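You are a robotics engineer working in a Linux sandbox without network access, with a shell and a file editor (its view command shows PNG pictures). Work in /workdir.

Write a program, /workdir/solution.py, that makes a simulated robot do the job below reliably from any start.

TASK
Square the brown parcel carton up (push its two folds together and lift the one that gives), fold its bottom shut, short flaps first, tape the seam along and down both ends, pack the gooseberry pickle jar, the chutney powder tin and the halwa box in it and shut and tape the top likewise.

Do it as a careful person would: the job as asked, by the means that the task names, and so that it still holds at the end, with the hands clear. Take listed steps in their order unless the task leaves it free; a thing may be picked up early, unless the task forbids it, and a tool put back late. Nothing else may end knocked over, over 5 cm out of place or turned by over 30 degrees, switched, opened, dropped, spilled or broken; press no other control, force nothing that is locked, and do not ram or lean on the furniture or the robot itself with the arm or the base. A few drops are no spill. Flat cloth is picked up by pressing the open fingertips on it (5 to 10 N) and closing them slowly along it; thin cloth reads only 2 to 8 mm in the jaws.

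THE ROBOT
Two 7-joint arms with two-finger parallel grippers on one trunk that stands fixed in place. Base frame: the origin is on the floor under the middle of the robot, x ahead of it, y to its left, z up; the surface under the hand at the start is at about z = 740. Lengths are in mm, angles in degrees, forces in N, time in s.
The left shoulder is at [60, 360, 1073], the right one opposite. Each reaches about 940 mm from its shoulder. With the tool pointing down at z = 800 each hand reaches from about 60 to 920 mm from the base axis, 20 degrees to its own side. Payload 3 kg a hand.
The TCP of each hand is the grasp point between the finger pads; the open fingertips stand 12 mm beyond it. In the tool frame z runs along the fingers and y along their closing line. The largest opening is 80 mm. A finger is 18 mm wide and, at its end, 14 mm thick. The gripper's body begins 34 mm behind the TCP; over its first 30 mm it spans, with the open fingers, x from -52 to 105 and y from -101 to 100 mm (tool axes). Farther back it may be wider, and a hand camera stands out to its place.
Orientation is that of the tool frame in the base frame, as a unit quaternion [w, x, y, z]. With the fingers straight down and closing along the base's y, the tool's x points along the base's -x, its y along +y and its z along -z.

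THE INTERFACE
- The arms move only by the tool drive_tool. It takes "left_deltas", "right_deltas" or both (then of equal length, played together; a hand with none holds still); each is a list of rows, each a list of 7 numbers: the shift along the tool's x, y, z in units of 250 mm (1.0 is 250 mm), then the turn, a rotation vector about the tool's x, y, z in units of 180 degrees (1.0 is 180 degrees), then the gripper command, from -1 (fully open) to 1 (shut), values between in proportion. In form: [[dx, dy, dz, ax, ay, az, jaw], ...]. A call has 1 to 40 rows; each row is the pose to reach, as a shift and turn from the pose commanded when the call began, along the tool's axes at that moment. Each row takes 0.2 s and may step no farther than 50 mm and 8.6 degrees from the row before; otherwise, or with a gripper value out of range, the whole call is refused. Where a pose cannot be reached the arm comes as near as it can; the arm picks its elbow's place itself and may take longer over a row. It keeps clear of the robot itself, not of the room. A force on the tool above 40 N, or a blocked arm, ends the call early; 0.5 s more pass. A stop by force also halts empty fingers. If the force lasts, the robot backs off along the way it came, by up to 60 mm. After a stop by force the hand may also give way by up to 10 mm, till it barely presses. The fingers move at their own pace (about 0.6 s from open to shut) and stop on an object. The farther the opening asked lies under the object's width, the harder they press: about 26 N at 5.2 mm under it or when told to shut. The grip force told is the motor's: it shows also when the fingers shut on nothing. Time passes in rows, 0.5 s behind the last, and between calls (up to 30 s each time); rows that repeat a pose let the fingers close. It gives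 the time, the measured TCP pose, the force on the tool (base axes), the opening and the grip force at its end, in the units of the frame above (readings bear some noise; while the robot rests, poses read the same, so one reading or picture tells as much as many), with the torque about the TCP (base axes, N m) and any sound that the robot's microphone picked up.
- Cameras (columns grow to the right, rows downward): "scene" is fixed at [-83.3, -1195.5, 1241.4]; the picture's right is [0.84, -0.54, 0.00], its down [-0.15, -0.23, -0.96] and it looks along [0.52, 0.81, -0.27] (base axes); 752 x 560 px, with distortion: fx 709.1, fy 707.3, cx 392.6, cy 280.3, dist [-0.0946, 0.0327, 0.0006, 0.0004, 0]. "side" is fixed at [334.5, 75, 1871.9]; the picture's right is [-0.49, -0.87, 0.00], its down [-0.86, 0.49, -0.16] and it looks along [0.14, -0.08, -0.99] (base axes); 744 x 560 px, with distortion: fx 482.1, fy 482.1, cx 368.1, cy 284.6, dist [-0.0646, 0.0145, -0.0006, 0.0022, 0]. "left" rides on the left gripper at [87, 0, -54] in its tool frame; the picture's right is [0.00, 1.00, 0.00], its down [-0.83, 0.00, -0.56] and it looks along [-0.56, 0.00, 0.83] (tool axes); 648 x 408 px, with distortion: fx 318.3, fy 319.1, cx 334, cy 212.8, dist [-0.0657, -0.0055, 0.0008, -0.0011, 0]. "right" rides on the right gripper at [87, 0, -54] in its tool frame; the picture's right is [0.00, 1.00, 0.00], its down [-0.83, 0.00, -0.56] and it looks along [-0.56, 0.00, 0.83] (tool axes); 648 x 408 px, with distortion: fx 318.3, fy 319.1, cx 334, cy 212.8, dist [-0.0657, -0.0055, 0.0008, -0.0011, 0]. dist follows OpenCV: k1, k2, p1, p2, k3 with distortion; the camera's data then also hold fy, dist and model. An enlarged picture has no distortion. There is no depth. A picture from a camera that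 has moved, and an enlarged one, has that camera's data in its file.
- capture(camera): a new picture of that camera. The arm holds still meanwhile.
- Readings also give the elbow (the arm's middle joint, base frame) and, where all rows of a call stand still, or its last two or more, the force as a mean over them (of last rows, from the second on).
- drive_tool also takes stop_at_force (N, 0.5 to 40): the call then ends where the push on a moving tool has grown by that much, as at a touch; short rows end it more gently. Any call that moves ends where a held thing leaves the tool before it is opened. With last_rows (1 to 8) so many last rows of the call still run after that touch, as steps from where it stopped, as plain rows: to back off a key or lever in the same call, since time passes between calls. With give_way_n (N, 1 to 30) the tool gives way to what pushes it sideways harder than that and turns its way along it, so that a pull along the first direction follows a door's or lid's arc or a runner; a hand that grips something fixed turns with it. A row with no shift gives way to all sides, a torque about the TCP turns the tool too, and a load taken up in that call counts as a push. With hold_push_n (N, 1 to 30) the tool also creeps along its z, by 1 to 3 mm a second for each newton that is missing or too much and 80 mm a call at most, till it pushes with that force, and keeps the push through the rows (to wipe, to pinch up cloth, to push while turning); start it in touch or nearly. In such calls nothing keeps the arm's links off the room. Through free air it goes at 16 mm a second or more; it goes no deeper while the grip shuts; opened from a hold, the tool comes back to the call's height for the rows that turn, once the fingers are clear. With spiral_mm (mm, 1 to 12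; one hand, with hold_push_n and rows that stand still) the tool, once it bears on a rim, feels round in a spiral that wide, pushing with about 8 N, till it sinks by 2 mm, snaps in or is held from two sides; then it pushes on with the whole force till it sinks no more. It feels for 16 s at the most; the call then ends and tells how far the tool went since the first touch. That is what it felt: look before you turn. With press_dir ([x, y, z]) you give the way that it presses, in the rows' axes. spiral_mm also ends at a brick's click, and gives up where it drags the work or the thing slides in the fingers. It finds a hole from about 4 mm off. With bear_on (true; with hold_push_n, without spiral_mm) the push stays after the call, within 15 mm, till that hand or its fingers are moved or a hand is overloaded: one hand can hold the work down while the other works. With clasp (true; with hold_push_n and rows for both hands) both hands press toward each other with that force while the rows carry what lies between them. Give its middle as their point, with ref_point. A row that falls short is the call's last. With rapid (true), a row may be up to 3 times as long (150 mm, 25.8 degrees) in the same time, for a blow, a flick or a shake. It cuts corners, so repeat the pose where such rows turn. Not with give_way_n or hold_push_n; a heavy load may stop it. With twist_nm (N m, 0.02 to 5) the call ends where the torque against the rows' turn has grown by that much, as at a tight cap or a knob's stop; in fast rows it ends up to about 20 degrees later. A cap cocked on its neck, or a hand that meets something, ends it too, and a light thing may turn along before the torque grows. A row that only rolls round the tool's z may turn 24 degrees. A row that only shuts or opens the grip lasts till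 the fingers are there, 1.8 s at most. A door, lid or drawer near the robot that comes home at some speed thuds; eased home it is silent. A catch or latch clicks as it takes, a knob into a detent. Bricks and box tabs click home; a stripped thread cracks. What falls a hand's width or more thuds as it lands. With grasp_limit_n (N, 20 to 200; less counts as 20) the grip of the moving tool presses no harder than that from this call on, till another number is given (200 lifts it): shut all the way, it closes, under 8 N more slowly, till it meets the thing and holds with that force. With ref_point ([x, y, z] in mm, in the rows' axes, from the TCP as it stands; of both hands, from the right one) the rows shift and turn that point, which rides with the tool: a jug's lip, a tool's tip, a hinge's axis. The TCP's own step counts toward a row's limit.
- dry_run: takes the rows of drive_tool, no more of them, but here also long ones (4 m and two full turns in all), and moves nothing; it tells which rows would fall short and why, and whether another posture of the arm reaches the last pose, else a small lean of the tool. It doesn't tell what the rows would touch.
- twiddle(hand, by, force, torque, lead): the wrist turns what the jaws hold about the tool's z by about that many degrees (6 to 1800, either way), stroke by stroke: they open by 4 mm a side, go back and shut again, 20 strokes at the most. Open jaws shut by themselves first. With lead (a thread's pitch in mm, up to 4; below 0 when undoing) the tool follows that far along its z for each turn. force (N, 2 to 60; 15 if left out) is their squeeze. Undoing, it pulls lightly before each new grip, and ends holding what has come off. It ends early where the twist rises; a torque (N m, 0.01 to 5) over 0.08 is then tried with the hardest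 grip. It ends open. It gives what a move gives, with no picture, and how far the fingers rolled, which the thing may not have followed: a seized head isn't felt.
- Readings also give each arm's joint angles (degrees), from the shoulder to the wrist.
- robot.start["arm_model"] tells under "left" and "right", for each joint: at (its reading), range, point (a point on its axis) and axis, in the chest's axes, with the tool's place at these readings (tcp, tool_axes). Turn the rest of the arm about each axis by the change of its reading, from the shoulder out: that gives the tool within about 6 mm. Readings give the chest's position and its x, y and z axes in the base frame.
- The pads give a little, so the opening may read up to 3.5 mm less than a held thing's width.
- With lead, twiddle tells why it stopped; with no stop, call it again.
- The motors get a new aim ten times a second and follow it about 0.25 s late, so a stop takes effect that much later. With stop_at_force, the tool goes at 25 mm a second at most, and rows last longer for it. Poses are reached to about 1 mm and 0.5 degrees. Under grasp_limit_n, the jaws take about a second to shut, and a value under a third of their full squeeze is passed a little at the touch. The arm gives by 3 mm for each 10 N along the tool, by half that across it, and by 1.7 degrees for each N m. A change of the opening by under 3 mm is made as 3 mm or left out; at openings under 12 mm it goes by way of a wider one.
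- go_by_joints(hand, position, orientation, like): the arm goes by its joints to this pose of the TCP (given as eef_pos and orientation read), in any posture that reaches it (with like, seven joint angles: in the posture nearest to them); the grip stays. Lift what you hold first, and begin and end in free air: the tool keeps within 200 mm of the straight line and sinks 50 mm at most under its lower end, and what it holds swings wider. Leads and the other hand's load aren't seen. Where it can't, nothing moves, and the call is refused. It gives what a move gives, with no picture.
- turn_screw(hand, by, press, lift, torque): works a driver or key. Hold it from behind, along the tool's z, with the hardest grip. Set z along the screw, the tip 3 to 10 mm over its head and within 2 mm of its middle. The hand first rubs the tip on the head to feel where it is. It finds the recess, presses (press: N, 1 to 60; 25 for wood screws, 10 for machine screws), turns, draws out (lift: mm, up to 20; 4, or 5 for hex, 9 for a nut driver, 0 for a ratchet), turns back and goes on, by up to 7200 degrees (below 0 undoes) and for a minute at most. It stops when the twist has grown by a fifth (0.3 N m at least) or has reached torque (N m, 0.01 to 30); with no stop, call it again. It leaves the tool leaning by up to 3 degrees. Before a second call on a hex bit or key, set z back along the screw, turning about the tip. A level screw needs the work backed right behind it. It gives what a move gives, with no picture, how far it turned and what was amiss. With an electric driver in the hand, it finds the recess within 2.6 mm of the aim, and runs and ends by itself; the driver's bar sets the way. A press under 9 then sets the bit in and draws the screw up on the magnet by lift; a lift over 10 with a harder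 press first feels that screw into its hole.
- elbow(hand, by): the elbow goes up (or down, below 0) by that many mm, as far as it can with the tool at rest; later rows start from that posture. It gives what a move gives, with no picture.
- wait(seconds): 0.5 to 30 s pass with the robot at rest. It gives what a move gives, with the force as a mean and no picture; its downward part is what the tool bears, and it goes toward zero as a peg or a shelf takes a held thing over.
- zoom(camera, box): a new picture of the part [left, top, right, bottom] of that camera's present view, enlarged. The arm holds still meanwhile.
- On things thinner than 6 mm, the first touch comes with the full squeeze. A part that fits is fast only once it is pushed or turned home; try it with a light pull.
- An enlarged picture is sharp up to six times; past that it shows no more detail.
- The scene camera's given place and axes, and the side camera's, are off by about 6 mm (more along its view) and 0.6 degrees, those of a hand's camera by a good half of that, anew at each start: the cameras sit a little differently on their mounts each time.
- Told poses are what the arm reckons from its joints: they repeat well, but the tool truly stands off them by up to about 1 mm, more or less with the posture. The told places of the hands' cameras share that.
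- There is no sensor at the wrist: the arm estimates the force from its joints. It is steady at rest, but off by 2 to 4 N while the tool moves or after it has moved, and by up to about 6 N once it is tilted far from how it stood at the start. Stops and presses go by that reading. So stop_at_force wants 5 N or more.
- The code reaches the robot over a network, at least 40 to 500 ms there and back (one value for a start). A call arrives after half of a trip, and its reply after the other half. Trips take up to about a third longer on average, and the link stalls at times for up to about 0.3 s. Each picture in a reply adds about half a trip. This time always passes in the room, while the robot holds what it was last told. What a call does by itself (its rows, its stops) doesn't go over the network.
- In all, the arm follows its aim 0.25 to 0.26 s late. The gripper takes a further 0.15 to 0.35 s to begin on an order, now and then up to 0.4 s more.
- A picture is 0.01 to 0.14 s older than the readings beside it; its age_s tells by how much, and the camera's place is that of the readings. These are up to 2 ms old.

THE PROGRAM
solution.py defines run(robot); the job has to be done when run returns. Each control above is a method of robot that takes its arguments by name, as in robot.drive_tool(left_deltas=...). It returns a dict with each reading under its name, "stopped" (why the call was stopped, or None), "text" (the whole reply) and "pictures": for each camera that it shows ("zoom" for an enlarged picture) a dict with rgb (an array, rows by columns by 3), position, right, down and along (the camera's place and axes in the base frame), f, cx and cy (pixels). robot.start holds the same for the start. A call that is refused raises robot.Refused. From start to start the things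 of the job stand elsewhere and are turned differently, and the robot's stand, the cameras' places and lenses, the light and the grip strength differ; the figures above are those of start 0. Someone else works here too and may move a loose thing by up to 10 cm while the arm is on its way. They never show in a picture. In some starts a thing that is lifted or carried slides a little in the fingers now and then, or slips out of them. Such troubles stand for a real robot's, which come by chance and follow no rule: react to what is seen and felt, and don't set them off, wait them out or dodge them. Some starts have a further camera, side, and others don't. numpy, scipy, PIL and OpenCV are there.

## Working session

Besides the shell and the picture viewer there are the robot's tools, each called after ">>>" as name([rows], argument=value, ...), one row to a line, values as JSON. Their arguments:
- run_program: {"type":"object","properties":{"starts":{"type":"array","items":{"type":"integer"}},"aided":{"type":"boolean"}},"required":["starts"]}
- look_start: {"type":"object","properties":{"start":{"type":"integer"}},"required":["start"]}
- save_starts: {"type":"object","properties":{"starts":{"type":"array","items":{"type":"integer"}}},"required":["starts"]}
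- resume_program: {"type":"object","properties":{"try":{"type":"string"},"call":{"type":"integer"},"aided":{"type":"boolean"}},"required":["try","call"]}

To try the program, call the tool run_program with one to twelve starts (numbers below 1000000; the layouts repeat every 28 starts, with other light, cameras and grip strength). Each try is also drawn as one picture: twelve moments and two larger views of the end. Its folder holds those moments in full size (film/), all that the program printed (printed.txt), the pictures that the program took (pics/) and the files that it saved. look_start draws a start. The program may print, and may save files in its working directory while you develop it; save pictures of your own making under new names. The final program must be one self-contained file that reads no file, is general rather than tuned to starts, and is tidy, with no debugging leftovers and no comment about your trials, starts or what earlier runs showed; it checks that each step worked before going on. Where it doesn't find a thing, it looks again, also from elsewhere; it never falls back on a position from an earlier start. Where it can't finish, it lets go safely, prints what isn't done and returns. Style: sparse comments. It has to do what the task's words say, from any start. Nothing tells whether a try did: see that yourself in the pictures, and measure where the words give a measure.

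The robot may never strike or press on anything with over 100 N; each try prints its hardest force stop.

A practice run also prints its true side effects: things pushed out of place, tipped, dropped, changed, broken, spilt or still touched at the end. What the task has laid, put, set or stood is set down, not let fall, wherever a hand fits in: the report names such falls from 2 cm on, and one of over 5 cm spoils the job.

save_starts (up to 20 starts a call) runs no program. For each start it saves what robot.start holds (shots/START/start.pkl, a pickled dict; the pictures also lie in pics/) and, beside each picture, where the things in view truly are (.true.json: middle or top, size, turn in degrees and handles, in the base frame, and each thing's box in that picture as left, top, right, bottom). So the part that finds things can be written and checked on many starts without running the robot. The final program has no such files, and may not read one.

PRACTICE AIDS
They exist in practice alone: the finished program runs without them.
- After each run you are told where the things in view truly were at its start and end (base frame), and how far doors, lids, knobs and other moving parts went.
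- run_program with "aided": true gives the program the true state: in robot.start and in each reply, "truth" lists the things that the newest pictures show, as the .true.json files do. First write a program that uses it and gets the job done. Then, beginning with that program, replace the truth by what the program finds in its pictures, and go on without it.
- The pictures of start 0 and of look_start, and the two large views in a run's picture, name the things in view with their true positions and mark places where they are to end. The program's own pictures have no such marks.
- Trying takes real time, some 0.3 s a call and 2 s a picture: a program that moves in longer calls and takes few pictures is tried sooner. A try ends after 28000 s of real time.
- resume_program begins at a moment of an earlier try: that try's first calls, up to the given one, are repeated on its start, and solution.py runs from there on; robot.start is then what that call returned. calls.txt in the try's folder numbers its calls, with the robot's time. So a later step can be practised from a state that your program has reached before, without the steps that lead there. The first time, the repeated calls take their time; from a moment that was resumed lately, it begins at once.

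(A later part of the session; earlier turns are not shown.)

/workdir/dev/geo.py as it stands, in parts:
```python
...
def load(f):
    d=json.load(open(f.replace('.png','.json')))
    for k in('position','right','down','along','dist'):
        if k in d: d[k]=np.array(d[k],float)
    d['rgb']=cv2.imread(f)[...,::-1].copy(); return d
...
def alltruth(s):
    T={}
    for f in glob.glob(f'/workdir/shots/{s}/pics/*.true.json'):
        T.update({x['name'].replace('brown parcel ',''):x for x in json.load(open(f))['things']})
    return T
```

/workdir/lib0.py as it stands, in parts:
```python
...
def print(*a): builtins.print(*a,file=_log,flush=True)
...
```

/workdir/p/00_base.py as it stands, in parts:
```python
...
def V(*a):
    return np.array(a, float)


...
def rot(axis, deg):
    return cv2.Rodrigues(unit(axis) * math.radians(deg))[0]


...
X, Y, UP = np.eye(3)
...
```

```bash
cd /workdir; for r in 035 036 037 038 039 040 ; do echo "=== $r"; awk '/^def run\(robot\)/{f=1} f' runs/${r}_start21/solution.py | grep -v "def st\|F=b.F('right'); L=\|M=toolM\|b=Bot"; cut -c1-150 runs/${r}_start21/log.txt | head -32; done
```

```text
=== 035
def run(robot):
    b.go(right=[(V(600,-350,1180),),G(-100,80,0,170),G(-170,60,0,60),G(-170,0,0)],step=35); gstate(b,'start'); state(b,'start'); print(qs(b))
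    b.go(right=[G(-160,-55,0),G(-128,-55,0)],step=20); gstate(b,'near'); state(b,'near')
    zoom_at(b,'side',c+UP*200,250)
    b.go(right=[G(-110,-55,0)],step=3,stop_at_force=5); gstate(b,'touch'); state(b,'touch'); print(sounds(b))
    robot.capture(camera='scene')
[464.2 -86.  740. ] [-0.5 -0.9  0. ] [ 0.9 -0.5  0. ] 88.6
SHORT t: 213.2
left_eef_pos: [433.2, -148.3, 927.4]
left_orientation: [0.002, -0.49, 0.872, -0.005]
left_ft_force: [2.0, -1.8, 8.3]
left_torque: [-0.1, -0.16, 0.05]
left_grip_width: 43.3
left_grasp_force: 0.0
left_joint angles: [-66.1, -55.9, 105.8, 104.7, 58.8, 68.4, 78.6]
left_elbow: [21.9, 77.0, 1232.0]
right_eef_pos: [644.2, -184.5, 1181.9]
right_orientation: [-0.341, 0.095, 0.93, 0.097]
right_ft_fo
start [ 644.2 -184.5 1181.9] F [-0.1  2.2 -5.8] T [0.06, 0.36, 0.33] w 22.0 20.1  c[-43.2  17.4  14.3] h[ 45.9   0.1 -14.9] [] short right
start FL [ 2.  -1.8  8.3] FR [-0.1  2.2 -5.8] [404.0, -47.0, 861.0] -122.0 90 bb=88 bt=2 bw=91 fb=89 ft=4 lb=90 lw=89 rb=90 rt=0 rw=89 short right
qL[-66. -56. 106. 105.  59.  68.  79.] qR[  0.  48.  21.  33.  14. 133.  38.]
near [ 548.1   52.  1047.9] F [ 0.3  1.4 -4.9] T [0.39, 0.01, 0.75] w 22.0 20.5  c[-43.5  17.4  14.6] h[ 44.8   0.  -14.6] [] 
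near FL [1.2 0.1 8.4] FR [ 0.3  1.4 -4.9] [404.0, -47.0, 861.0] -122.0 90 bb=88 bt=2 bw=91 fb=89 ft=4 lb=90 lw=89 rb=90 rt=0 rw=89 
touch [ 539.   37. 1048.] F [ 2.3  4.6 -4.9] T [0.84, -0.38, 0.56] w 22.0 19.9  c[-43.9  17.5  14.9] h[ 44.9  -0.5 -14. ] [] 
touch FL [ 0.8 -1.1  8.4] FR [ 2.3  4.6 -4.9] [404.0, -47.0, 861.0] -122.0 90 bb=88 bt=2 bw=91 fb=89 ft=4 lb=90 lw=89 rb=90 rt=0 rw=89 
["right joints allow a turn about the tool's z of: [60.0, -300.0]", 'stops so far: 1, the hardest at 40 N']
=== 036
def run(robot):
    def arc(s0,a0,a1,r,p0,p1,k=6): return [G(s0+r*sind(a),r*cosd(a),p) for a,p in zip(np.linspace(a0,a1,k),np.linspace(p0,p1,k))]
    b.go(right=[G(-107,-55,0)],step=3); gstate(b,'press'); state(b,'press')
    b.go(right=[G(-107,-25,0)],step=6); gstate(b,'up'); state(b,'up'); print(sounds(b))
    b.go(right=[G(-107,0,0)]+arc(-98,-90,0,9,0,0),step=6); gstate(b,'corner'); state(b,'corner'); print(sounds(b))
    b.go(right=[G(-60,8,0)],step=6); gstate(b,'top'); state(b,'top'); print(sounds(b))
    zoom_at(b,'side',c+UP*174-e*80,120)
    zoom_at(b,'scene',c+UP*200-e*80,100)
[463.9 -86.  740. ] [-0.5 -0.9 -0. ] [ 0.9 -0.5  0. ] 88.6
press [ 537.9   33.1 1048.2] F [ 1.9  4.8 -5.3] T [0.66, -0.2, 0.64] w 22.8 20.5  c[-44.   19.5  14.4] h[ 44.5  -2.1 -14.7] [] 
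press FL [ 0.8 -1.3  8.1] FR [ 1.9  4.8 -5.3] [404.0, -47.0, 861.0] -122.0 90 bb=88 bt=2 bw=91 fb=89 ft=4 lb=90 lw=89 rb=90 rt=0 rw=89 
up [ 537.7   32.9 1077.3] F [ 1.6  2.5 -9.3] T [0.89, 0.06, 0.5] w 22.8 19.8  c[-42.8  19.4  14.9] h[ 44.6  -2.5 -13.9] [] 
up FL [ 0.6 -1.8  8.1] FR [ 1.6  2.5 -9.3] [404.0, -47.0, 861.0] -122.0 90 bb=88 bt=2 bw=91 fb=89 ft=4 lb=90 lw=89 rb=90 rt=0 rw=89 
["right joints allow a turn about the tool's z of: [60.0, -310.0]", 'stops so far: 1, the hardest at 40 N']
corner [ 533.4   25.9 1113.8] F [ 1.9  2.5 -1.1] T [0.56, -0.17, 0.5] w 22.4 19.8  c[-44.1  18.5  15.4] h[ 43.9  -1.3 -14.3] ['heard: rip'] 
corner FL [ 0.6 -1.4  7.3] FR [ 1.9  2.5 -1.1] [404.0, -47.0, 861.0] -122.0 90 bb=89 bt=2 bw=91 fb=90 ft=4 lb=90 lw=89 rb=90 rt=0 rw=89 
["right joints allow a turn about the tool's z of: [50.0, -310.0]", 'heard: rip', 'stops so far: 1, the hardest at 40 N']
top [ 513.9   -7.2 1112.8] F [0.1 2.5 2.2] T [-0.05, 0.02, 0.71] w 22.0 20.5  c[-44.9  17.5  15.2] h[ 44.1  -0.  -13.7] ['heard: rip'] 
top FL [ 1.5 -1.   7.2] FR [0.1 2.5 2.2] [404.0, -47.0, 861.0] -122.0 90 bb=90 bt=2 bw=91 fb=90 ft=4 lb=90 lw=89 rb=90 rt=0 rw=89 
["right joints allow a turn about the tool's z of: [60.0, -310.0]", 'heard: rip', 'stops so far: 1, the hardest at 40 N']
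=== 037
def run(robot):
    def arc(s0,a0,a1,r,p0,p1,k=6): return [G(s0+r*sind(a),r*cosd(a),p) for a,p in zip(np.linspace(a0,a1,k),np.linspace(p0,p1,k))]
    R=frame(-UP,e); P=lambda s,z,y=0:(c+e*s+n*y+UP*(174+z+12),R)
    b.go(left=[P(70,15),P(70,25,-100),P(-20,50,-170)],step=20); state(b,'left off'); print(qs(b))
    b.go(right=[G(20,8,10)],step=10); gstate(b,'top'); state(b,'top')
    b.go(right=[G(85,8,25)],step=10); gstate(b,'top'); T=state(b,'top'); print([k for k in T if 'carton' not in k or 'tape' in k]); print(qs(b))
    zoom_at(b,'side',c+UP*174,150)
    b.go(left=[P(-60,25,-100),P(-60,15)],step=20); b.go(left=[P(-60,-2)],step=5); state(b,'hold');print(qs(b))
    zoom_at(b,'scene',c+UP*200+e*80,120)
[463.8 -86.  740. ] [-0.5 -0.9  0. ] [ 0.9 -0.5 -0. ] 88.7
left off FL [ 1.8 -2.1 -0.7] FR [-0.1  1.1  3. ] [404.0, -47.0, 861.0] -122.0 90 bb=90 bw=91 fb=90 ft=4 lb=90 lt=-0 lw=89 rb=90 rt=0 rw=89 
qL[-28. -50.  76. 143.  55.  66.  70.] qR[-17.  37.  49.  88.  36. 102.  63.]
top [ 453.  -102.2 1116.8] F [ 1.5  3.4 15.9] T [0.78, -0.03, 0.67] w 22.0 19.9  c[-44.8  17.4  14.5] h[ 43.9  -0.3 -14.2] ['heard: rip, rip'] 
top FL [ 0.1 -0.6  1. ] FR [ 1.5  3.4 15.9] [404.0, -47.0, 861.0] -122.0 90 bb=90 bw=91 fb=90 ft=4 lb=90 lt=-0 lw=89 rb=90 rt=0 rw=89 
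top [ 392.2 -200.5 1105.2] F [0.3 2.5 0.1] T [0.51, -0.06, 0.67] w 22.8 19.4  c[-42.   20.   14.9] h[ 45.4  -2.3 -14.6] ['heard: rip, rip, rip'] 
top FL [ 0.7 -1.4  0.7] FR [0.3 2.5 0.1] [404.0, -48.0, 861.0] -122.0 90 bb=90 bw=91 fb=90 ft=3 lb=90 lt=-0 lw=89 rb=90 rt=0 rw=89 
['gooseberry pickle jar', 'chutney powder tin', 'halwa box', 'blue tape gun']
qL[-28. -50.  76. 143.  55.  66.  70.] qR[-48.  -1.  48. 127.  44. 116.   8.]
hold FL [0.3 0.6 9.5] FR [-0.2  0.4 -1.8] [405.0, -48.0, 861.0] -122.0 90 bb=90 bt=3 bw=91 fb=90 ft=2 lb=90 lt=-0 lw=89 rb=90 rw=89 
qL[-72. -50. 105. 114.  55.  64.  66.] qR[-48.  -1.  49. 127.  44. 116.   8.]
=== 038
def run(robot):
    def arc(s0,a0,a1,r,p0,p1,k=6): return [G(s0+r*sind(a),r*cosd(a),p) for a,p in zip(np.linspace(a0,a1,k),np.linspace(p0,p1,k))]
    R=frame(-UP*cosd(12)+e*sind(12),e); P=lambda s,z,y=0:(c+e*s+n*y+UP*(174+z+2)-R@V(0,0,12),R)
    b.go(right=[G(95,10,45)],step=10,turn=5); gstate(b,'top'); state(b,'top')
    b.go(left=[P(-70,25,-130),P(-70,15)],step=20); b.go(left=[P(-70,-3)],step=5); state(b,'hold');print(qs(b)); gstate(b,'hold')
    b.go(right=arc(100,0,90,10,45,60),step=6,turn=4); gstate(b,'corner'); state(b,'corner'); print(qs(b))
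    zoom_at(b,'scene',c+UP*170+e*100,90)
    b.go(right=[G(110,-30,60)],step=6); gstate(b,'down'); state(b,'down')
    b.go(right=[G(110,-60,60)],step=6); gstate(b,'down'); state(b,'down'); print(qs(b))
    zoom_at(b,'scene',c+UP*150+e*100,90)
[464.4 -86.7 740. ] [-0.5 -0.9 -0. ] [ 0.9 -0.5 -0. ] 88.7
top [ 356.4 -261.5 1081.1] F [0.8 1.2 2.7] T [0.48, -0.13, 0.54] w 22.0 20.5  c[-43.2  17.6  14.9] h[ 44.6  -0.6 -14.5] ['heard: rip'] 
top FL [-0.4  0.7 -1. ] FR [0.8 1.2 2.7] [404.0, -48.0, 861.0] -122.0 90 bb=90 bw=91 fb=90 ft=3 lb=90 lt=-0 lw=89 rb=90 rt=0 rw=89 
hold FL [-0.5  1.3  8.3] FR [1.  1.4 1. ] [404.0, -48.0, 861.0] -122.0 90 bb=90 bt=3 bw=91 fb=90 ft=3 lb=90 lt=-0 lw=89 rb=90 rw=89 
qL[-78. -43. 108. 115.  60.  65.  59.] qR[-51.  -5.  42. 135.  40. 119. -19.]
hold [ 356.5 -261.4 1081. ] F [1.  1.4 1. ] T [0.56, -0.27, 0.51] w 22.0 20.0  c[-43.   17.6  14.9] h[ 44.7  -0.7 -14.6] [] 
corner [ 328.8 -306.8 1037.2] F [-1.3  0.7 -3.7] T [0.01, 0.22, 0.5] w 22.0 20.1  c[-44.2  17.3  14.8] h[ 45.4   0.3 -14.1] [] 
corner FL [-0.4  0.7  9. ] FR [-1.3  0.7 -3.7] [405.0, -48.0, 861.0] -122.0 90 bb=90 bt=3 bw=91 fb=90 ft=3 lb=90 lt=-0 lw=89 rb=90 rw=89 
qL[-78. -43. 108. 115.  60.  65.  59.] qR[-53.  -1.  37. 140.  34. 116. -39.]
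down [ 328.5 -306.9 1007.6] F [ 0.4  2.1 -3.7] T [-0.11, -0.02, 0.7] w 22.0 20.0  c[-42.9  17.2  14.5] h[ 45.    0.1 -14.1] [] 
down FL [-0.2  0.9  9.2] FR [ 0.4  2.1 -3.7] [405.0, -48.0, 861.0] -122.0 90 bb=90 bt=3 bw=91 fb=90 ft=3 lb=90 lt=-0 lw=89 rb=90 rw=89 
down [ 328.  -307.   977.1] F [-0.3  0.3 -3.2] T [-0.1, 0.0, 0.46] w 22.0 20.1  c[-43.6  16.7  14.4] h[ 45.5   0.7 -13.9] [] 
down FL [ 0.9 -0.4  8.7] FR [-0.3  0.3 -3.2] [405.0, -48.0, 861.0] -122.0 90 bb=90 bt=3 bw=91 fb=90 ft=3 lb=90 lt=-0 lw=89 rb=90 rw=89 
qL[-78. -43. 108. 115.  60.  65.  59.] qR[-57.   9.  41. 142.  31. 105. -40.]
=== 039
def run(robot):
    b.go(right=[G(125,-60,60)],step=6); gstate(b,'off'); state(b,'off')
    b.go(right=[G(150,-60,60)],step=6); gstate(b,'off'); state(b,'off')
    b.go(left=[(b.cmd['left'][0]+UP*30,),(b.cmd['left'][0]+UP*30-n*180,)]); state(b,'left off')
    b.go(left=[look_pose(c-n*230+e*130+UP*260,c+e*110+UP*150,UP)]); print(qs(b))
    zoom_at(b,'left',c+UP*150+e*110,90)
    zoom_at(b,'side',c+UP*150+e*50,120)
[465.1 -86.9 740. ] [-0.5 -0.9  0. ] [ 0.9 -0.5  0. ] 88.7
off [ 322.7 -318.7  976.8] F [ 1.   3.  -3.6] T [0.06, 0.07, 0.6] w 22.0 20.5  c[-43.8  17.7  14.5] h[ 45.1   0.6 -14. ] [] 
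off FL [ 1.8 -0.8  8.5] FR [ 1.   3.  -3.6] [405.0, -48.0, 861.0] -122.0 90 bb=90 bt=3 bw=91 fb=90 ft=3 lb=90 lt=-0 lw=89 rb=90 rw=89 
off [ 309.8 -339.7  976.9] F [ 1.1  1.8 -4.9] T [0.0, 0.15, 0.7] w 22.0 19.9  c[-43.8  17.5  14.6] h[ 45.1   0.5 -14. ] [] 
off FL [ 2.2 -0.8  7.7] FR [ 1.1  1.8 -4.9] [405.0, -48.0, 861.0] -122.0 90 bb=90 bt=3 bw=91 fb=90 ft=3 lb=90 lt=-0 lw=89 rb=90 rw=89 
left off FL [ 0.5 -0.3 -0.4] FR [ 0.3  0.5 -4.6] [404.0, -47.0, 861.0] -122.0 90 bb=90 bw=91 fb=90 ft=2 lb=90 lt=-0 lw=89 rb=90 rt=0 rw=89 
qL[-19. -46.  90. 139.  54.  28.   7.] qR[-59.   8.  39. 142.  26. 107. -43.]
=== 040
def run(robot):
    b.go(right=[G(114,-10,60)],step=6); st('114')
    for s in(111,108,106,104):
        b.go(right=[G(s,-10,60)],step=6); st(s)
    state(b)
    for z in(-25,-40,-55,-65):
        b.go(right=[G(104,z,60)],step=6); st(z)
    state(b)
    for ps in(50,42,36,30):
        b.go(right=[G(106+max(0,42-ps)*.45,-65,ps)],step=6,turn=4); st(ps)
    gstate(b,'tilt'); state(b)
    b.go(right=[G(125,-70,30)],step=6); st('off')
    b.go(right=[G(150,-60,45)],step=6); st('off')
    b.go(left=[(b.cmd['left'][0]+UP*30,),(b.cmd['left'][0]+UP*30-n*180,)]); state(b,'left off')
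    b.go(left=[look_pose(c-n*230+e*170+UP*260,c+e*110+UP*150,UP)])
    zoom_at(b,'left',c+UP*140+e*110,90)
[465.  -86.9 740. ] [-0.5 -0.9  0. ] [ 0.9 -0.5 -0. ] 88.7
114 R [ 0.6 -1.3 -2.2] L [-0.9  0.4  9.7] T -0.12 22.0 [] None
111 R [ 2.5 -1.3 -2.1] L [-1.7  0.1  9.6] T -0.32 22.0 [] None
108 R [ 3.1 -1.4 -3.4] L [-1.9  0.7  9.4] T -0.3 22.8 [] None
106 R [ 3.7 -1.4 -3.5] L [-1.8  0.4  9.6] T -0.41 23.2 [] None
104 R [ 3.9 -1.  -3.1] L [-1.9  0.7  9.5] T -0.58 23.2 [] None
 FL [1.6 1.2 9.5] FR [-2.9 -2.8 -3.1] [405.0, -48.0, 862.0] -122.0 90 bb=90 bt=3 bw=91 fb=90 ft=3 lb=90 lt=-0 lw=89 rb=90 rw=89 
-25 R [ 1.1 -0.1 -2.5] L [-1.3  0.6  9.5] T -0.36 23.6 [] None
-40 R [ 1.8 -1.2 -2.4] L [-1.3  0.5  9.7] T -0.52 23.6 [] None
-55 R [ 0.4  0.3 -3.2] L [ 0.  -0.6  8. ] T -0.48 23.6 [] None
-65 R [ 1.2 -0.3 -3.4] L [ 0.3 -0.4  7.6] T -0.32 23.6 [] None
 FL [-0.5  0.   7.6] FR [-0.9 -0.8 -3.4] [405.0, -48.0, 861.0] -122.0 90 bb=90 bt=3 bw=91 fb=90 ft=3 lb=90 lt=-0 lw=89 rb=90 rw=89 
50 R [ 1.8  0.7 -4.5] L [ 0.5 -1.1  7.8] T -0.12 23.6 [] None
42 R [12.  -1.8  2.4] L [-4.5 -0.5  6.7] T -0.36 23.9 [] None
36 R [11.2  1.5  2. ] L [-4.7  1.   7.1] T -0.34 24.7 [] None
30 R [14.6  0.5 11.1] L [-4.2 -0.4  8.2] T -0.39 25.5 [] None
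tilt [ 370.4 -240.2 1032.9] F [ -7.3 -12.7  11.1] T [-0.17, 0.46, 0.64] w 25.5 19.9  c[-51.8   7.9  15.4] h[ 39.2   6.6 -12.9] [] 
 FL [1.9 3.8 8.2] FR [ -7.3 -12.7  11.1] [408.0, -42.0, 861.0] -121.0 90 bb=90 bt=2 bw=91 fb=90 ft=2 lb=90 lt=-0 lw=89 rb=90 rw=89 
off R [-1.9 -0.3 -4.5] L [-2.5  0.4  8.5] T 0.15 24.3 [] None
off R [-1.7  1.6 -4.2] L [-1.8  1.6  7.6] T -0.16 23.6 ['heard: snap'] None
left off FL [1.1 0.1 0.5] FR [ 1.6  0.2 -5.1] [408.0, -43.0, 861.0] -121.0 90 bb=90 bw=91 fb=90 ft=1 lb=90 lt=-0 lw=89 rb=90 rt=0 rw=89 
```

```bash
cd /workdir; for r in 044 045 046 047 ; do echo "=== $r"; awk '/^def run\(robot\)/{f=1} f' runs/${r}_start21/solution.py | grep -v "def st\|F=b.F('right'); L=\|M=toolM\|b=Bot"; cut -c1-130 runs/${r}_start21/log.txt | head -26; done; cat runs/047_start21/printed.txt | head -30
```

```text
=== 044
def run(robot):
    b.go(left=[(b.cmd['left'][0]-UP*4,)],right=[G(-122,-42,4)],step=10); st(b,e,'free')
    for s in(-118,-115,-113,-111,-109,-106,-103,-99,-95):
        b.go(right=[G(s,-42,4)]); st(b,e,s)
    gstate(b,'pried')
    b.go(right=[G(-128,-25,4)],step=10); st(b,e,'free'); gstate(b,'free')
    b.go(right=[G(-100,-25,4)],step=30); st(b,e,'quick')
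    b.go(right=[G(-140,-10,4)],step=10); st(b,e,'free'); gstate(b,'free')
    b.go(right=[G(-95,-10,4)],step=48); st(b,e,'quicker'); gstate(b,'quicker')
    b.go(right=[G(-140,-10,4)],step=10); st(b,e,'free'); gstate(b,'free'); state(b)
[459.  -82.9 740. ] [-0.6 -0.8  0. ] [ 0.8 -0.6 -0. ] 88.6
free R [-2.5 -1.1 -6. ] L [-0.5  0.  14.6] T 0.07 22.0 [] None
-118 R [-1.8 -0.9 -4.8] L [ 0.2  0.5 14.6] T -0.06 22.0 [] None
-115 R [-3.  -0.5 -5.6] L [-0.   0.2 14.6] T 0.21 22.0 [] None
-113 R [-4.7 -0.1 -6.5] L [ 0.1  0.4 14.8] T 0.72 22.0 [] None
-111 R [-5.  -0.3 -6.8] L [ 0.2 -0.2 14.9] T 0.88 22.0 [] None
-109 R [-5.1 -0.7 -6. ] L [ 0.7  1.  14.6] T 0.77 22.0 [] None
-106 R [-5.7  0.7 -5.7] L [ 0.1  0.3 14.8] T 0.96 22.4 [] None
-103 R [-4.3  0.3 -6.1] L [-0.2 -0.1 15.2] T 0.77 22.8 [] None
-99 R [-4.4 -0.3 -5.9] L [ 0.2  0.5 15. ] T 0.82 23.2 [] None
-95 R [-5.3 -0.6 -4.4] L [ 0.2  0.2 14.9] T 0.75 23.6 ['heard: rip'] None
pried [ 524.4   11.3 1061.9] F [ 2.5  4.7 -4.4] T [0.72, -0.28, 0.57] w 23.6 19.6  c[-42.8  21.5  13.8] h[ 44.6  -4.2 -13.7] ['hea
free R [ 0.5  0.3 -6.8] L [ 0.   0.1 14.7] T 0.34 22.0 [] None
free [ 543.1   37.2 1079.1] F [ 0.  -0.6 -6.8] T [0.42, 0.01, 0.28] w 22.0 19.5  c[-46.   17.4  14.9] h[ 42.9   0.  -13.6] [] 
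quick R [-4.8 -1.  -3.5] L [-0.4 -0.3 15. ] T 0.88 23.2 [] None
free R [ 0.2  0.8 -5.4] L [ 0.2  0.5 15.4] T 0.13 22.0 [] None
free [ 549.8   46.8 1094.5] F [ 0.6 -0.6 -5.4] T [0.35, 0.28, 0.49] w 22.0 20.0  c[-47.4  17.6  15.4] h[ 41.4  -0.3 -13.8] [] 
quicker R [-6.7  0.9 -3.6] L [-1.2 -0.4 14.6] T 0.67 23.6 ['heard: rip'] None
quicker [ 524.6   11.9 1095. ] F [ 4.6  5.  -3.6] T [0.71, -0.15, 0.69] w 23.6 19.9  c[-47.1  20.6  14.3] h[ 41.4  -4.1 -13.8] ['h
free R [ 0.3  0.2 -4.7] L [ 0.3  0.9 14.2] T 0.05 22.0 [] None
free [ 549.8   47.3 1094.2] F [ 0.  -0.4 -4.7] T [0.06, 0.0, 0.44] w 22.0 20.1  c[-49.1  17.   15.6] h[ 40.8   0.2 -13.3] [] 
 FL [ 0.6 -0.8 14.2] FR [ 0.  -0.4 -4.7] [401.0, -41.0, 861.0] -125.0 90 bb=90 bt=1 bw=91 fb=90 ft=2 lb=90 lw=89 rb=90 rt=0 rw=89 
=== 045
def run(robot):
    b.go(left=[(V(420,250,1150),DOWN,56)])
    G=rot(UP,10); p=V(520,-380,769)+G@V(-47,-17.5,0); R=G@toolM(17)
    b.go(right=[(b.cmd['right'][0]+UP*60,),(p+UP*330,R)]); print(qs(b),b.last['stopped'])
    b.go(right=[(p+UP*30,R)],step=30); gstate(b,'above')
    b.go(right=[(p,R)],step=6); gstate(b,'down')
    b.go(right=[(p,R,56)]*3); b.go(right=[(p+UP*250,R)]); gunT(b)
    P={h:flip_path(c,238.5,c,245,262,g,20,N=4) for h,g in(('left',-1),('right',1))}
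    for h,g in(('left',-1),('right',1)):
        p,R=P[h][0]; pre=(p+g*e*25,R); hi=(p+g*e*45+UP*250,R)
        m,q=plan(b,h,[hi,pre]+P[h][::2]); joints(b,h,*hi,q)
    b.go(**{h:[(P[h][0][0]+g*e*25,P[h][0][1],56)] for h,g in(('left',-1),('right',1))})
    b.go(**{h:[(P[h][0][0]+g*e*2,)] for h,g in(('left',-1),('right',1))},step=8); state(b,'near',('side','scene'))
    def mv(i,j):
        Q={}
        for h in HH:
            a=(*b.cmd[h],b.jaw[h]); Q[h]=[]
            for k in range(i,j):
                nx=(*P[h][k],b.jaw[h]); Q[h]+=b.seg(a,nx,n=2); a=nx
        b.rows(Q,clasp=True,hold_push_n=8); print([l for l in sounds(b) if l][:6]); T=state(b,j,('side','scene')); print(qs(b), [(b.pose(h)[0]-P[h][j-1][0]) for h in HH])
    for i,j in((1,5),(5,13),(13,21),(21,29)):
        mv(i,j)
        if b.last['stopped']: return
[464.7 -86.  740. ] [-0.5 -0.9  0. ] [ 0.9 -0.5 -0. ] 88.6
qL[-25. -41.  33. 138.  21.  78.  -3.] qR[-42. -38.  31. 149.  33.  52. -41.] None
above [ 476.  -404.5  798.5] F [-2.1  0.7  1. ] T [-0.12, -0.23, 0.01] w 0.0 15.5  c[-28.5   6.7  39.6] h[ 45.2 -49.6  16.9] [] st
down [ 477.4 -405.8  769.4] F [-1.9  1.7  0.8] T [-0.33, -0.14, 0.05] w 0.0 15.7  c[-37.2   4.9  11.9] h[ 35.  -53.6 -10.5] [] 
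 blue tape gun {'centre': [522.0, -412.0, 769.0], 'size': [307.0, 125.0, 58.0], 'yaw': 46.0, 'tilt': 0, 'foot_top_z': [740.0, 798.
plan left 38 [ -28.   13.   51.  108.   36.   74. -112.] [-13.  41.  39. 119.  48.  45.  44.]
joints left [-26.7, 13.0, 49.6, 108.2, 35.7, 74.6, -111.9] None 0.4269791443881785
plan right 6 [-22. -63.  28. 168.  73.  68. -91.] [-54.  25.  62. 156. 118.  33.  -1.]
joints right [-20.0, -62.4, 26.6, 167.8, 72.2, 66.2, -90.1] None 0.6909232464119642
near FL [1.7 1.8 0.9] FR [-0.6 -1.8  1.3] [404.0, -47.0, 861.0] -121.0 90 bb=90 bt=2 bw=91 fb=90 ft=2 lb=90 lt=-0 lw=89 rb=90 rt=0
["left joints allow a turn about the tool's z of: [140.0, -250.0]", "right joints allow a turn about the tool's z of: [260.0, -110
5 FL [ 4.9  8.  -1.2] FR [-4.  -6.  -1.3] [405.0, -48.0, 861.0] -120.0 90 bb=90 bt=1 bw=91 fb=90 ft=1 lb=90 lt=-0 lw=89 rb=90 rt=0
qL[ -16.   34.   45.  118.   30.   47. -119.] qR[ -30.  -16.   57.  164.  118.   37. -138.] [array([1.3, 0.5, 0.3]), array([0.8, 0
["left joints allow a turn about the tool's z of: [170.0, -210.0]", "right joints allow a turn about the tool's z of: [220.0, -170
13 FL [3.1 8.8 4.5] FR [-2.9 -8.   1.2] [412.0, -75.0, 861.0] -97.0 90 bb=90 bt=0 bw=91 fb=90 ft=1 lb=90 lw=89 rb=90 rt=0 rw=89 
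qL[-27.  37.  48. 122.  57.  61. -92.] qR[ -43.   18.   40.  140.   66.   71. -104.] [array([ 0.1, -0. ,  0.8]), array([ 1.7, -0.2
["left joints allow a turn about the tool's z of: [180.0, -150.0]", "right joints allow a turn about the tool's z of: [150.0, -170
21 FL [2.  8.9 1.5] FR [ 0.1 -7.6 -1.3] [377.0, -71.0, 883.0] -97.0 99 bb=90 bt=-1 bw=91 fb=90 ft=2 lb=90 lw=89 rb=90 rt=0 rw=89 
qL[-32.  30.  55. 136. 100.  45. -28.] qR[-43.   8.  43. 156. 105.  65. -30.] [array([-0.9,  0.5, -0.6]), array([1. , 0.4, 0. ])]
["left joints allow a turn about the tool's z of: [320.0, -80.0]", "right joints allow a turn about the tool's z of: [100.0, -220.
29 FL [3.2 7.1 2.4] FR [-3.2 -5.6  0.7] [361.0, -38.0, 861.0] -113.0 90 bb=90 bt=-0 bw=91 fb=90 ft=1 lb=90 lt=-0 lw=89 rb=90 rt=0 
qL[-13.  36.  39. 120.  50.  49.  46.] qR[-35.   3.  48. 161. 115.  46.  18.] [array([-0.1,  0.7,  0. ]), array([0.6, 0.4, 0.6])]
=== 046
def run(robot):
    P={h:flip_path(c,238.5,c,245,262,g,20,N=4)[0] for h,g in(('left',-1),('right',1))}
    def mv(i,z,**kw):
        b.go(**{h:[(P[h][0]-g*e*i+UP*z,P[h][1])] for h,g in(('left',-1),('right',1))},step=3,**kw); b.last=b.r.wait(seconds=.5); state(b,(i,z))
    for w in((-2,0),(1,0),(3,0),(3,3),(3,10),(3,20),(3,10),(3,0),(6,0),(6,3),(6,10),(6,20)): mv(*w)
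[464.7 -86.  740. ] [-0.5 -0.9 -0. ] [ 0.9 -0.5 -0. ] 88.6
(-2, 0) FL [-1.7  2.   0.9] FR [-0.4 -0.8  1.7] [404.0, -47.0, 861.0] -121.0 90 bb=90 bt=2 bw=91 fb=90 ft=2 lb=90 lt=-0 lw=89 rb=9
(1, 0) FL [3.4 1.7 1.3] FR [-2.1 -3.3  1. ] [403.0, -48.0, 861.0] -120.0 90 bb=90 bt=1 bw=91 fb=90 ft=2 lb=90 lt=-0 lw=89 rb=90 rt
(3, 0) FL [4.8 7.5 2.5] FR [-3.6 -6.6  1.8] [403.0, -47.0, 861.0] -120.0 90 bb=90 bt=1 bw=91 fb=90 ft=2 lb=90 lt=-0 lw=89 rb=90 rt
(3, 3) FL [3.3 8.3 1.3] FR [-3.1 -6.1  0.1] [403.0, -47.0, 861.0] -120.0 90 bb=90 bt=1 bw=91 fb=90 ft=1 lb=90 lt=-0 lw=89 rb=90 rt
(3, 10) FL [ 4.5  6.3 -0.2] FR [-2.7 -6.5 -0.6] [403.0, -47.0, 861.0] -120.0 90 bb=90 bt=1 bw=91 fb=90 ft=1 lb=90 lt=-0 lw=89 rb=9
(3, 20) FL [2.8 6.4 0.8] FR [-4.  -5.9 -1.3] [403.0, -47.0, 861.0] -120.0 90 bb=90 bt=1 bw=91 fb=90 ft=1 lb=90 lt=-0 lw=89 rb=90 r
(3, 10) FL [2.2 5.9 0.7] FR [-4.2 -5.   1.1] [403.0, -47.0, 861.0] -120.0 90 bb=90 bt=1 bw=91 fb=90 ft=1 lb=90 lt=-0 lw=89 rb=90 r
(3, 0) FL [4.3 6.4 2. ] FR [-4.4 -6.6  0.8] [403.0, -47.0, 861.0] -120.0 90 bb=90 bt=1 bw=91 fb=90 ft=1 lb=90 lt=-0 lw=89 rb=90 rt
(6, 0) FL [ 6.4 13.4  0.7] FR [ -6.6 -10.8   0.6] [403.0, -47.0, 861.0] -120.0 90 bb=90 bt=1 bw=91 fb=90 ft=1 lb=90 lt=-0 lw=89 rb
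(6, 3) FL [ 6.7 12.8  2. ] FR [ -7.  -10.1   0. ] [403.0, -47.0, 861.0] -120.0 90 bb=90 bt=1 bw=91 fb=90 ft=1 lb=90 lt=-0 lw=89 rb
(6, 10) FL [ 6.  12.2  1.2] FR [ -6.6 -10.8  -0.5] [403.0, -47.0, 861.0] -120.0 90 bb=90 bt=1 bw=91 fb=90 ft=1 lb=90 lt=-0 lw=89 r
(6, 20) FL [ 6.5 11.4  0.9] FR [ -7.6 -10.1  -1.8] [403.0, -47.0, 861.0] -120.0 90 bb=90 bt=1 bw=91 fb=90 ft=1 lb=90 lt=-0 lw=89 r
=== 047
def run(robot):
    def P(g,i,z,p):
        R=frame(-g*e*cosd(p)-UP*sind(p),UP); return c+g*e*(103.5-i)+UP*(125+z)-R@V(9,0,12),R
    for h,g in GG:
        W=[P(g,-40,200,30),P(g,-25,0,20),P(g,0,0,0)]; m,q=plan(b,h,W); joints(b,h,*W[0],q)
    def mv(i,z,p,w=56,**kw):
        b.go(**{h:[(*P(g,i,z,p),w)] for h,g in GG},**kw)
    mv(-25,0,20)
    for p,w in((0,56),(6,56),(15,56),(30,56),(0,0),(15,0)):
        mv(-6,0,p,w,step=10); mv(4,0,p,w,step=3); mv(4,12,p,w,step=3); state(b,(p,w)); mv(4,0,p,w,step=3); mv(-6,0,p,w,step=5)
[464.8 -86.1 740. ] [-0.5 -0.9  0. ] [ 0.9 -0.5  0. ] 88.6
plan left 44 [-14.  17.  33. 110.  50.  79.  57.] [-13.  55.  33. 103.  57.  80.  36.]
joints left [-12.3, 17.1, 31.1, 109.5, 50.1, 79.7, 56.8] None 0.6223367110380007
plan right -4 [-13. -56.  23. 174.  92.  59.  71.] [-29.  25.  23. 162. 115.  83.  -9.]
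joints right [80.9, -73.8, -50.9, 161.3, 116.7, -27.0, 17.2] None 0.12143557065303642
(0, 56) FL [ 4.6 12.   2.6] FR [-4.6 -8.9 -1.8] [405.0, -48.0, 872.0] -121.0 90 bb=90 bt=1 bw=91 fb=90 ft=1 lb=90 lt=-0 lw=89 rb=9
(6, 56) FL [ 4.9 11.5  0.8] FR [ -2.5 -11.1  -1.3] [405.0, -49.0, 873.0] -120.0 90 bb=90 bt=1 bw=91 fb=90 ft=1 lb=90 lt=-0 lw=89 r
(15, 56) FL [ 4.4 11.2  2.3] FR [ -3.9 -10.4  -0.8] [405.0, -48.0, 873.0] -120.0 90 bb=90 bt=1 bw=91 fb=90 ft=1 lb=90 lt=-0 lw=89 
(30, 56) FL [ 3.7 11.   1.2] FR [-4.7 -7.1  0.9] [405.0, -49.0, 861.0] -120.0 90 bb=90 bt=1 bw=91 fb=90 ft=0 lb=90 lt=-0 lw=89 rb=
(0, 0) FL [ 8.1  9.7 -0.2] FR [-6.6 -9.6 -3. ] [405.0, -49.0, 872.0] -120.0 90 bb=90 bt=1 bw=91 fb=90 ft=0 lb=90 lt=-0 lw=89 rb=90
(15, 0) FL [ 5.5 10.1  0.8] FR [-4.4 -9.3 -2. ] [405.0, -48.0, 873.0] -120.0 90 bb=90 bt=1 bw=91 fb=90 ft=0 lb=90 lt=-0 lw=89 rb=9
```

```bash
cd /workdir; python3 -c "
exec(open('dev/geo.py').read())
for s in range(28):
    T=alltruth(s); c=T['carton inside']; g=T.get('blue tape gun'); b=T.get('food board'); l=T.get('carton leaflet')
    st=pickle.load(open(f'shots/{s}/start.pkl','rb'))
    yaw=c['yaw']; o=V(*c['top'])+rot(UP,yaw)@V(0,45,0)
    print(s,'c',o[:2].round(),round(yaw),'gun',g and (g['centre'][:2],g['yaw']),'board',b and (b['centre'][:2],b['yaw']),'leaf',l and (l['centre'][:2],l['yaw']),[T[k]['centre'][:2] for k in T if k in('halwa box','gooseberry pickle jar')], list(st['pictures']).__len__())
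"; python3 -c "
import json
d=json.load(open('/workdir/shots/21/pics/000_side.true.json'))
for x in d['things']: print({k:v for k,v in x.items() if k!='box'})"
```

```text
0 c [439.  -9.] -83 gun ([518.0, -354.0], 17.0) board ([560.0, 269.0], -154.0) leaf ([834.0, -346.0], -101.0) [[520.0, 349.0], [600.0, 188.0]] 4
1 c [ 392. -189.] -93 gun ([460.0, -538.0], 10.0) board ([597.0, 96.0], -1.0) leaf ([758.0, -527.0], -97.0) [[596.0, 6.0], [598.0, 186.0]] 4
2 c [ 589. -202.] -67 gun ([597.0, -544.0], 13.0) board ([671.0, 117.0], -39.0) leaf None [[614.0, 47.0], [728.0, 187.0]] 4
3 c [ 571. -184.] -31 gun ([568.0, -503.0], 22.0) board ([508.0, 151.0], -62.0) leaf None [[429.0, 109.0], [588.0, 192.0]] 4
4 c [ 632. -100.] -73 gun ([594.0, -433.0], 13.0) board ([540.0, 222.0], -36.0) leaf None [[487.0, 149.0], [593.0, 295.0]] 4
5 c [624. -68.] -93 gun ([581.0, -390.0], 9.0) board ([592.0, 234.0], -165.0) leaf None [[569.0, 321.0], [615.0, 147.0]] 4
6 c [ 478. -138.] -96 gun None board ([503.0, 121.0], 139.0) leaf None [[562.0, 189.0], [444.0, 52.0]] 4
7 c [638. -56.] -89 gun ([619.0, -463.0], -13.0) board ([650.0, 187.0], 73.0) leaf None [[736.0, 161.0], [563.0, 213.0]] 4
8 c [590. -10.] -90 gun ([620.0, -380.0], 10.0) board ([629.0, 261.0], -79.0) leaf None [[541.0, 244.0], [717.0, 278.0]] 4
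9 c [548. -78.] -80 gun None board ([583.0, 177.0], 81.0) leaf None [[672.0, 163.0], [494.0, 190.0]] 4
10 c [585. -78.] -38 gun ([617.0, -482.0], 24.0) board ([679.0, 172.0], -98.0) leaf None [[590.0, 184.0], [768.0, 160.0]] 4
11 c [547. -85.] -79 gun None board ([677.0, 226.0], -140.0) leaf None [[619.0, 295.0], [734.0, 156.0]] 4
12 c [ 528. -243.] -122 gun ([513.0, -588.0], 9.0) board ([563.0, 47.0], 38.0) leaf None [[618.0, -25.0], [508.0, 118.0]] 4
13 c [ 657. -117.] -63 gun ([655.0, -458.0], 7.0) board ([598.0, 165.0], -59.0) leaf None [[521.0, 119.0], [675.0, 211.0]] 4
14 c [ 540. -210.] -90 gun ([570.0, -580.0], 10.0) board ([513.0, 90.0], -85.0) leaf None [[423.0, 83.0], [603.0, 97.0]] 4
15 c [590. -60.] -90 gun None board ([523.0, 241.0], 3.0) leaf None [[528.0, 151.0], [518.0, 331.0]] 4
16 c [ 525. -205.] -80 gun ([567.0, -530.0], 35.0) board ([621.0, 155.0], -119.0) leaf None [[543.0, 198.0], [700.0, 111.0]] 4
17 c [ 558. -127.] -88 gun None board ([633.0, 107.0], 75.0) leaf None [[719.0, 83.0], [546.0, 130.0]] 4
18 c [ 540. -110.] -90 gun None board ([626.0, 192.0], -125.0) leaf None [[552.0, 243.0], [700.0, 141.0]] 4
19 c [697. -32.] -101 gun ([720.0, -380.0], 10.0) board ([793.0, 288.0], 13.0) leaf None [[813.0, 200.0], [773.0, 376.0]] 4
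20 c [ 648. -151.] -61 gun ([666.0, -485.0], 27.0) board ([658.0, 204.0], 76.0) leaf None [[745.0, 182.0], [570.0, 225.0]] 4
21 c [490. -10.] -90 gun None board ([529.0, 295.0], 59.0) leaf None [[606.0, 249.0], [452.0, 341.0]] 4
22 c [ 504. -125.] -77 gun ([550.0, -429.0], 11.0) board ([556.0, 157.0], -168.0) leaf None [[537.0, 245.0], [575.0, 69.0]] 4
23 c [ 540. -160.] -90 gun ([570.0, -530.0], 10.0) board ([502.0, 144.0], -157.0) leaf None [[466.0, 227.0], [538.0, 61.0]] 4
24 c [ 688. -136.] -103 gun None board ([599.0, 177.0], 158.0) leaf None [[632.0, 260.0], [566.0, 93.0]] 4
25 c [ 638. -186.] -87 gun ([641.0, -523.0], 6.0) board ([740.0, 141.0], 106.0) leaf None [[827.0, 166.0], [653.0, 117.0]] 4
26 c [ 690. -160.] -90 gun None board ([721.0, 41.0], -80.0) leaf None [[632.0, 26.0], [810.0, 56.0]] 4
27 c [491.   3.] -88 gun ([554.0, -439.0], 9.0) board ([607.0, 246.0], 104.0) leaf ([855.0, -381.0], -96.0) [[694.0, 268.0], [520.0, 224.0]] 4
{'name': 'brown parcel carton', 'centre': [490.0, -10.0, 742.0], 'size': [200.0, 101.0, 4.0], 'yaw': -90.0, 'tilt': 0, 'foot_top_z': [740.0, 743.0]}
{'name': 'gooseberry pickle jar', 'centre': [606.0, 249.0, 782.0], 'size': [54.0, 54.0, 68.0], 'yaw': 59.0, 'tilt': 0, 'foot_top_z': [748.0, 816.0]}
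{'name': 'brown parcel carton inside', 'top': [445.0, -10.0, 813.0], 'size': [188.0, 128.0], 'yaw': -90.0}
{'name': 'chutney powder tin', 'centre': [529.0, 295.0, 783.0], 'size': [55.0, 55.0, 70.0], 'yaw': 59.0, 'tilt': 0, 'foot_top_z': [748.0, 818.0]}
{'name': 'halwa box', 'centre': [452.0, 341.0, 778.0], 'size': [80.0, 40.0, 60.0], 'yaw': 59.0, 'tilt': 0, 'foot_top_z': [748.0, 808.0]}
{'name': 'brown parcel carton back wall', 'centre': [490.0, -150.0, 751.0], 'moves': 'turns', 'axis': [-1.0, 0.0, 0.0], 'pivot': [490.0, -250.0, 749.0], 'now': 178.0, 'shut_open': [90.0, 0.0]}
{'name': 'brown parcel carton left wall', 'centre': [490.0, 20.0, 748.0], 'moves': 'turns', 'axis': [-1.0, 0.0, 0.0], 'pivot': [490.0, -50.0, 749.0], 'now': 2.0, 'shut_open': [90.0, 0.0]}
{'name': 'brown parcel carton back bottom flap', 'centre': [404.0, -150.0, 751.0], 'handles': [[376.0, -182.0, 751.0]], 'moves': 'turns', 'axis': [0.0, -1.0, 0.0], 'pivot': [439.0, -150.0, 751.0], 'now': 0.0, 'shut_open': [90.0, 0.0]}
{'name': 'brown parcel carton right wall', 'centre': [490.0, -180.0, 744.0], 'moves': 'turns', 'axis': [-1.0, 0.0, 0.0], 'pivot': [490.0, -110.0, 743.0], 'now': 2.0, 'shut_open': [90.0, 0.0]}
{'name': 'brown parcel carton front bottom flap', 'centre': [404.0, -10.0, 742.0], 'handles': [[376.0, 22.0, 742.0]], 'moves': 'turns', 'axis': [0.0, 1.0, 0.0], 'pivot': [439.0, -10.0, 742.0], 'now': 0.0, 'shut_open': [90.0, 0.0]}
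{'name': 'brown parcel carton back top flap', 'centre': [576.0, -150.0, 751.0], 'handles': [[604.0, -150.0, 751.0]], 'moves': 'turns', 'axis': [0.0, 1.0, 0.0], 'pivot': [541.0, -150.0, 751.0], 'now': 0.0, 'shut_open': [90.0, 0.0]}
{'name': 'brown parcel carton left bottom flap', 'centre': [408.0, 20.0, 748.0], 'handles': [[380.0, -2.0, 749.0]], 'moves': 'turns', 'axis': [0.0, -1.0, 0.03], 'pivot': [443.0, 20.0, 748.0], 'now': 0.0, 'shut_open': [90.0, 0.0]}
{'name': 'brown parcel carton front top flap', 'centre': [576.0, -10.0, 742.0], 'handles': [[604.0, -10.0, 742.0]], 'moves': 'turns', 'axis': [0.0, -1.0, 0.0], 'pivot': [541.0, -10.0, 742.0], 'now': 0.0, 'shut_open': [90.0, 0.0]}
{'name': 'brown parcel carton right bottom flap', 'centre': [408.0, -180.0, 744.0], 'handles': [[380.0, -158.0, 743.0]], 'moves': 'turns', 'axis': [0.0, 1.0, -0.03], 'pivot': [443.0, -180.0, 744.0], 'now': -0.0, 'shut_open': [90.0, 0.0]}
{'name': 'brown parcel carton left top flap', 'centre': [572.0, 20.0, 748.0], 'handles': [[600.0, 20.0, 748.0]], 'moves': 'turns', 'axis': [0.0, 1.0, -0.03], 'pivot': [537.0, 20.0, 748.0], 'now': 0.0, 'shut_open': [90.0, 0.0]}
{'name': 'food board', 'centre': [529.0, 295.0, 744.0], 'size': [110.0, 270.0, 8.0], 'yaw': 59.0, 'tilt': 0, 'foot_top_z': [740.0, 748.0]}
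```

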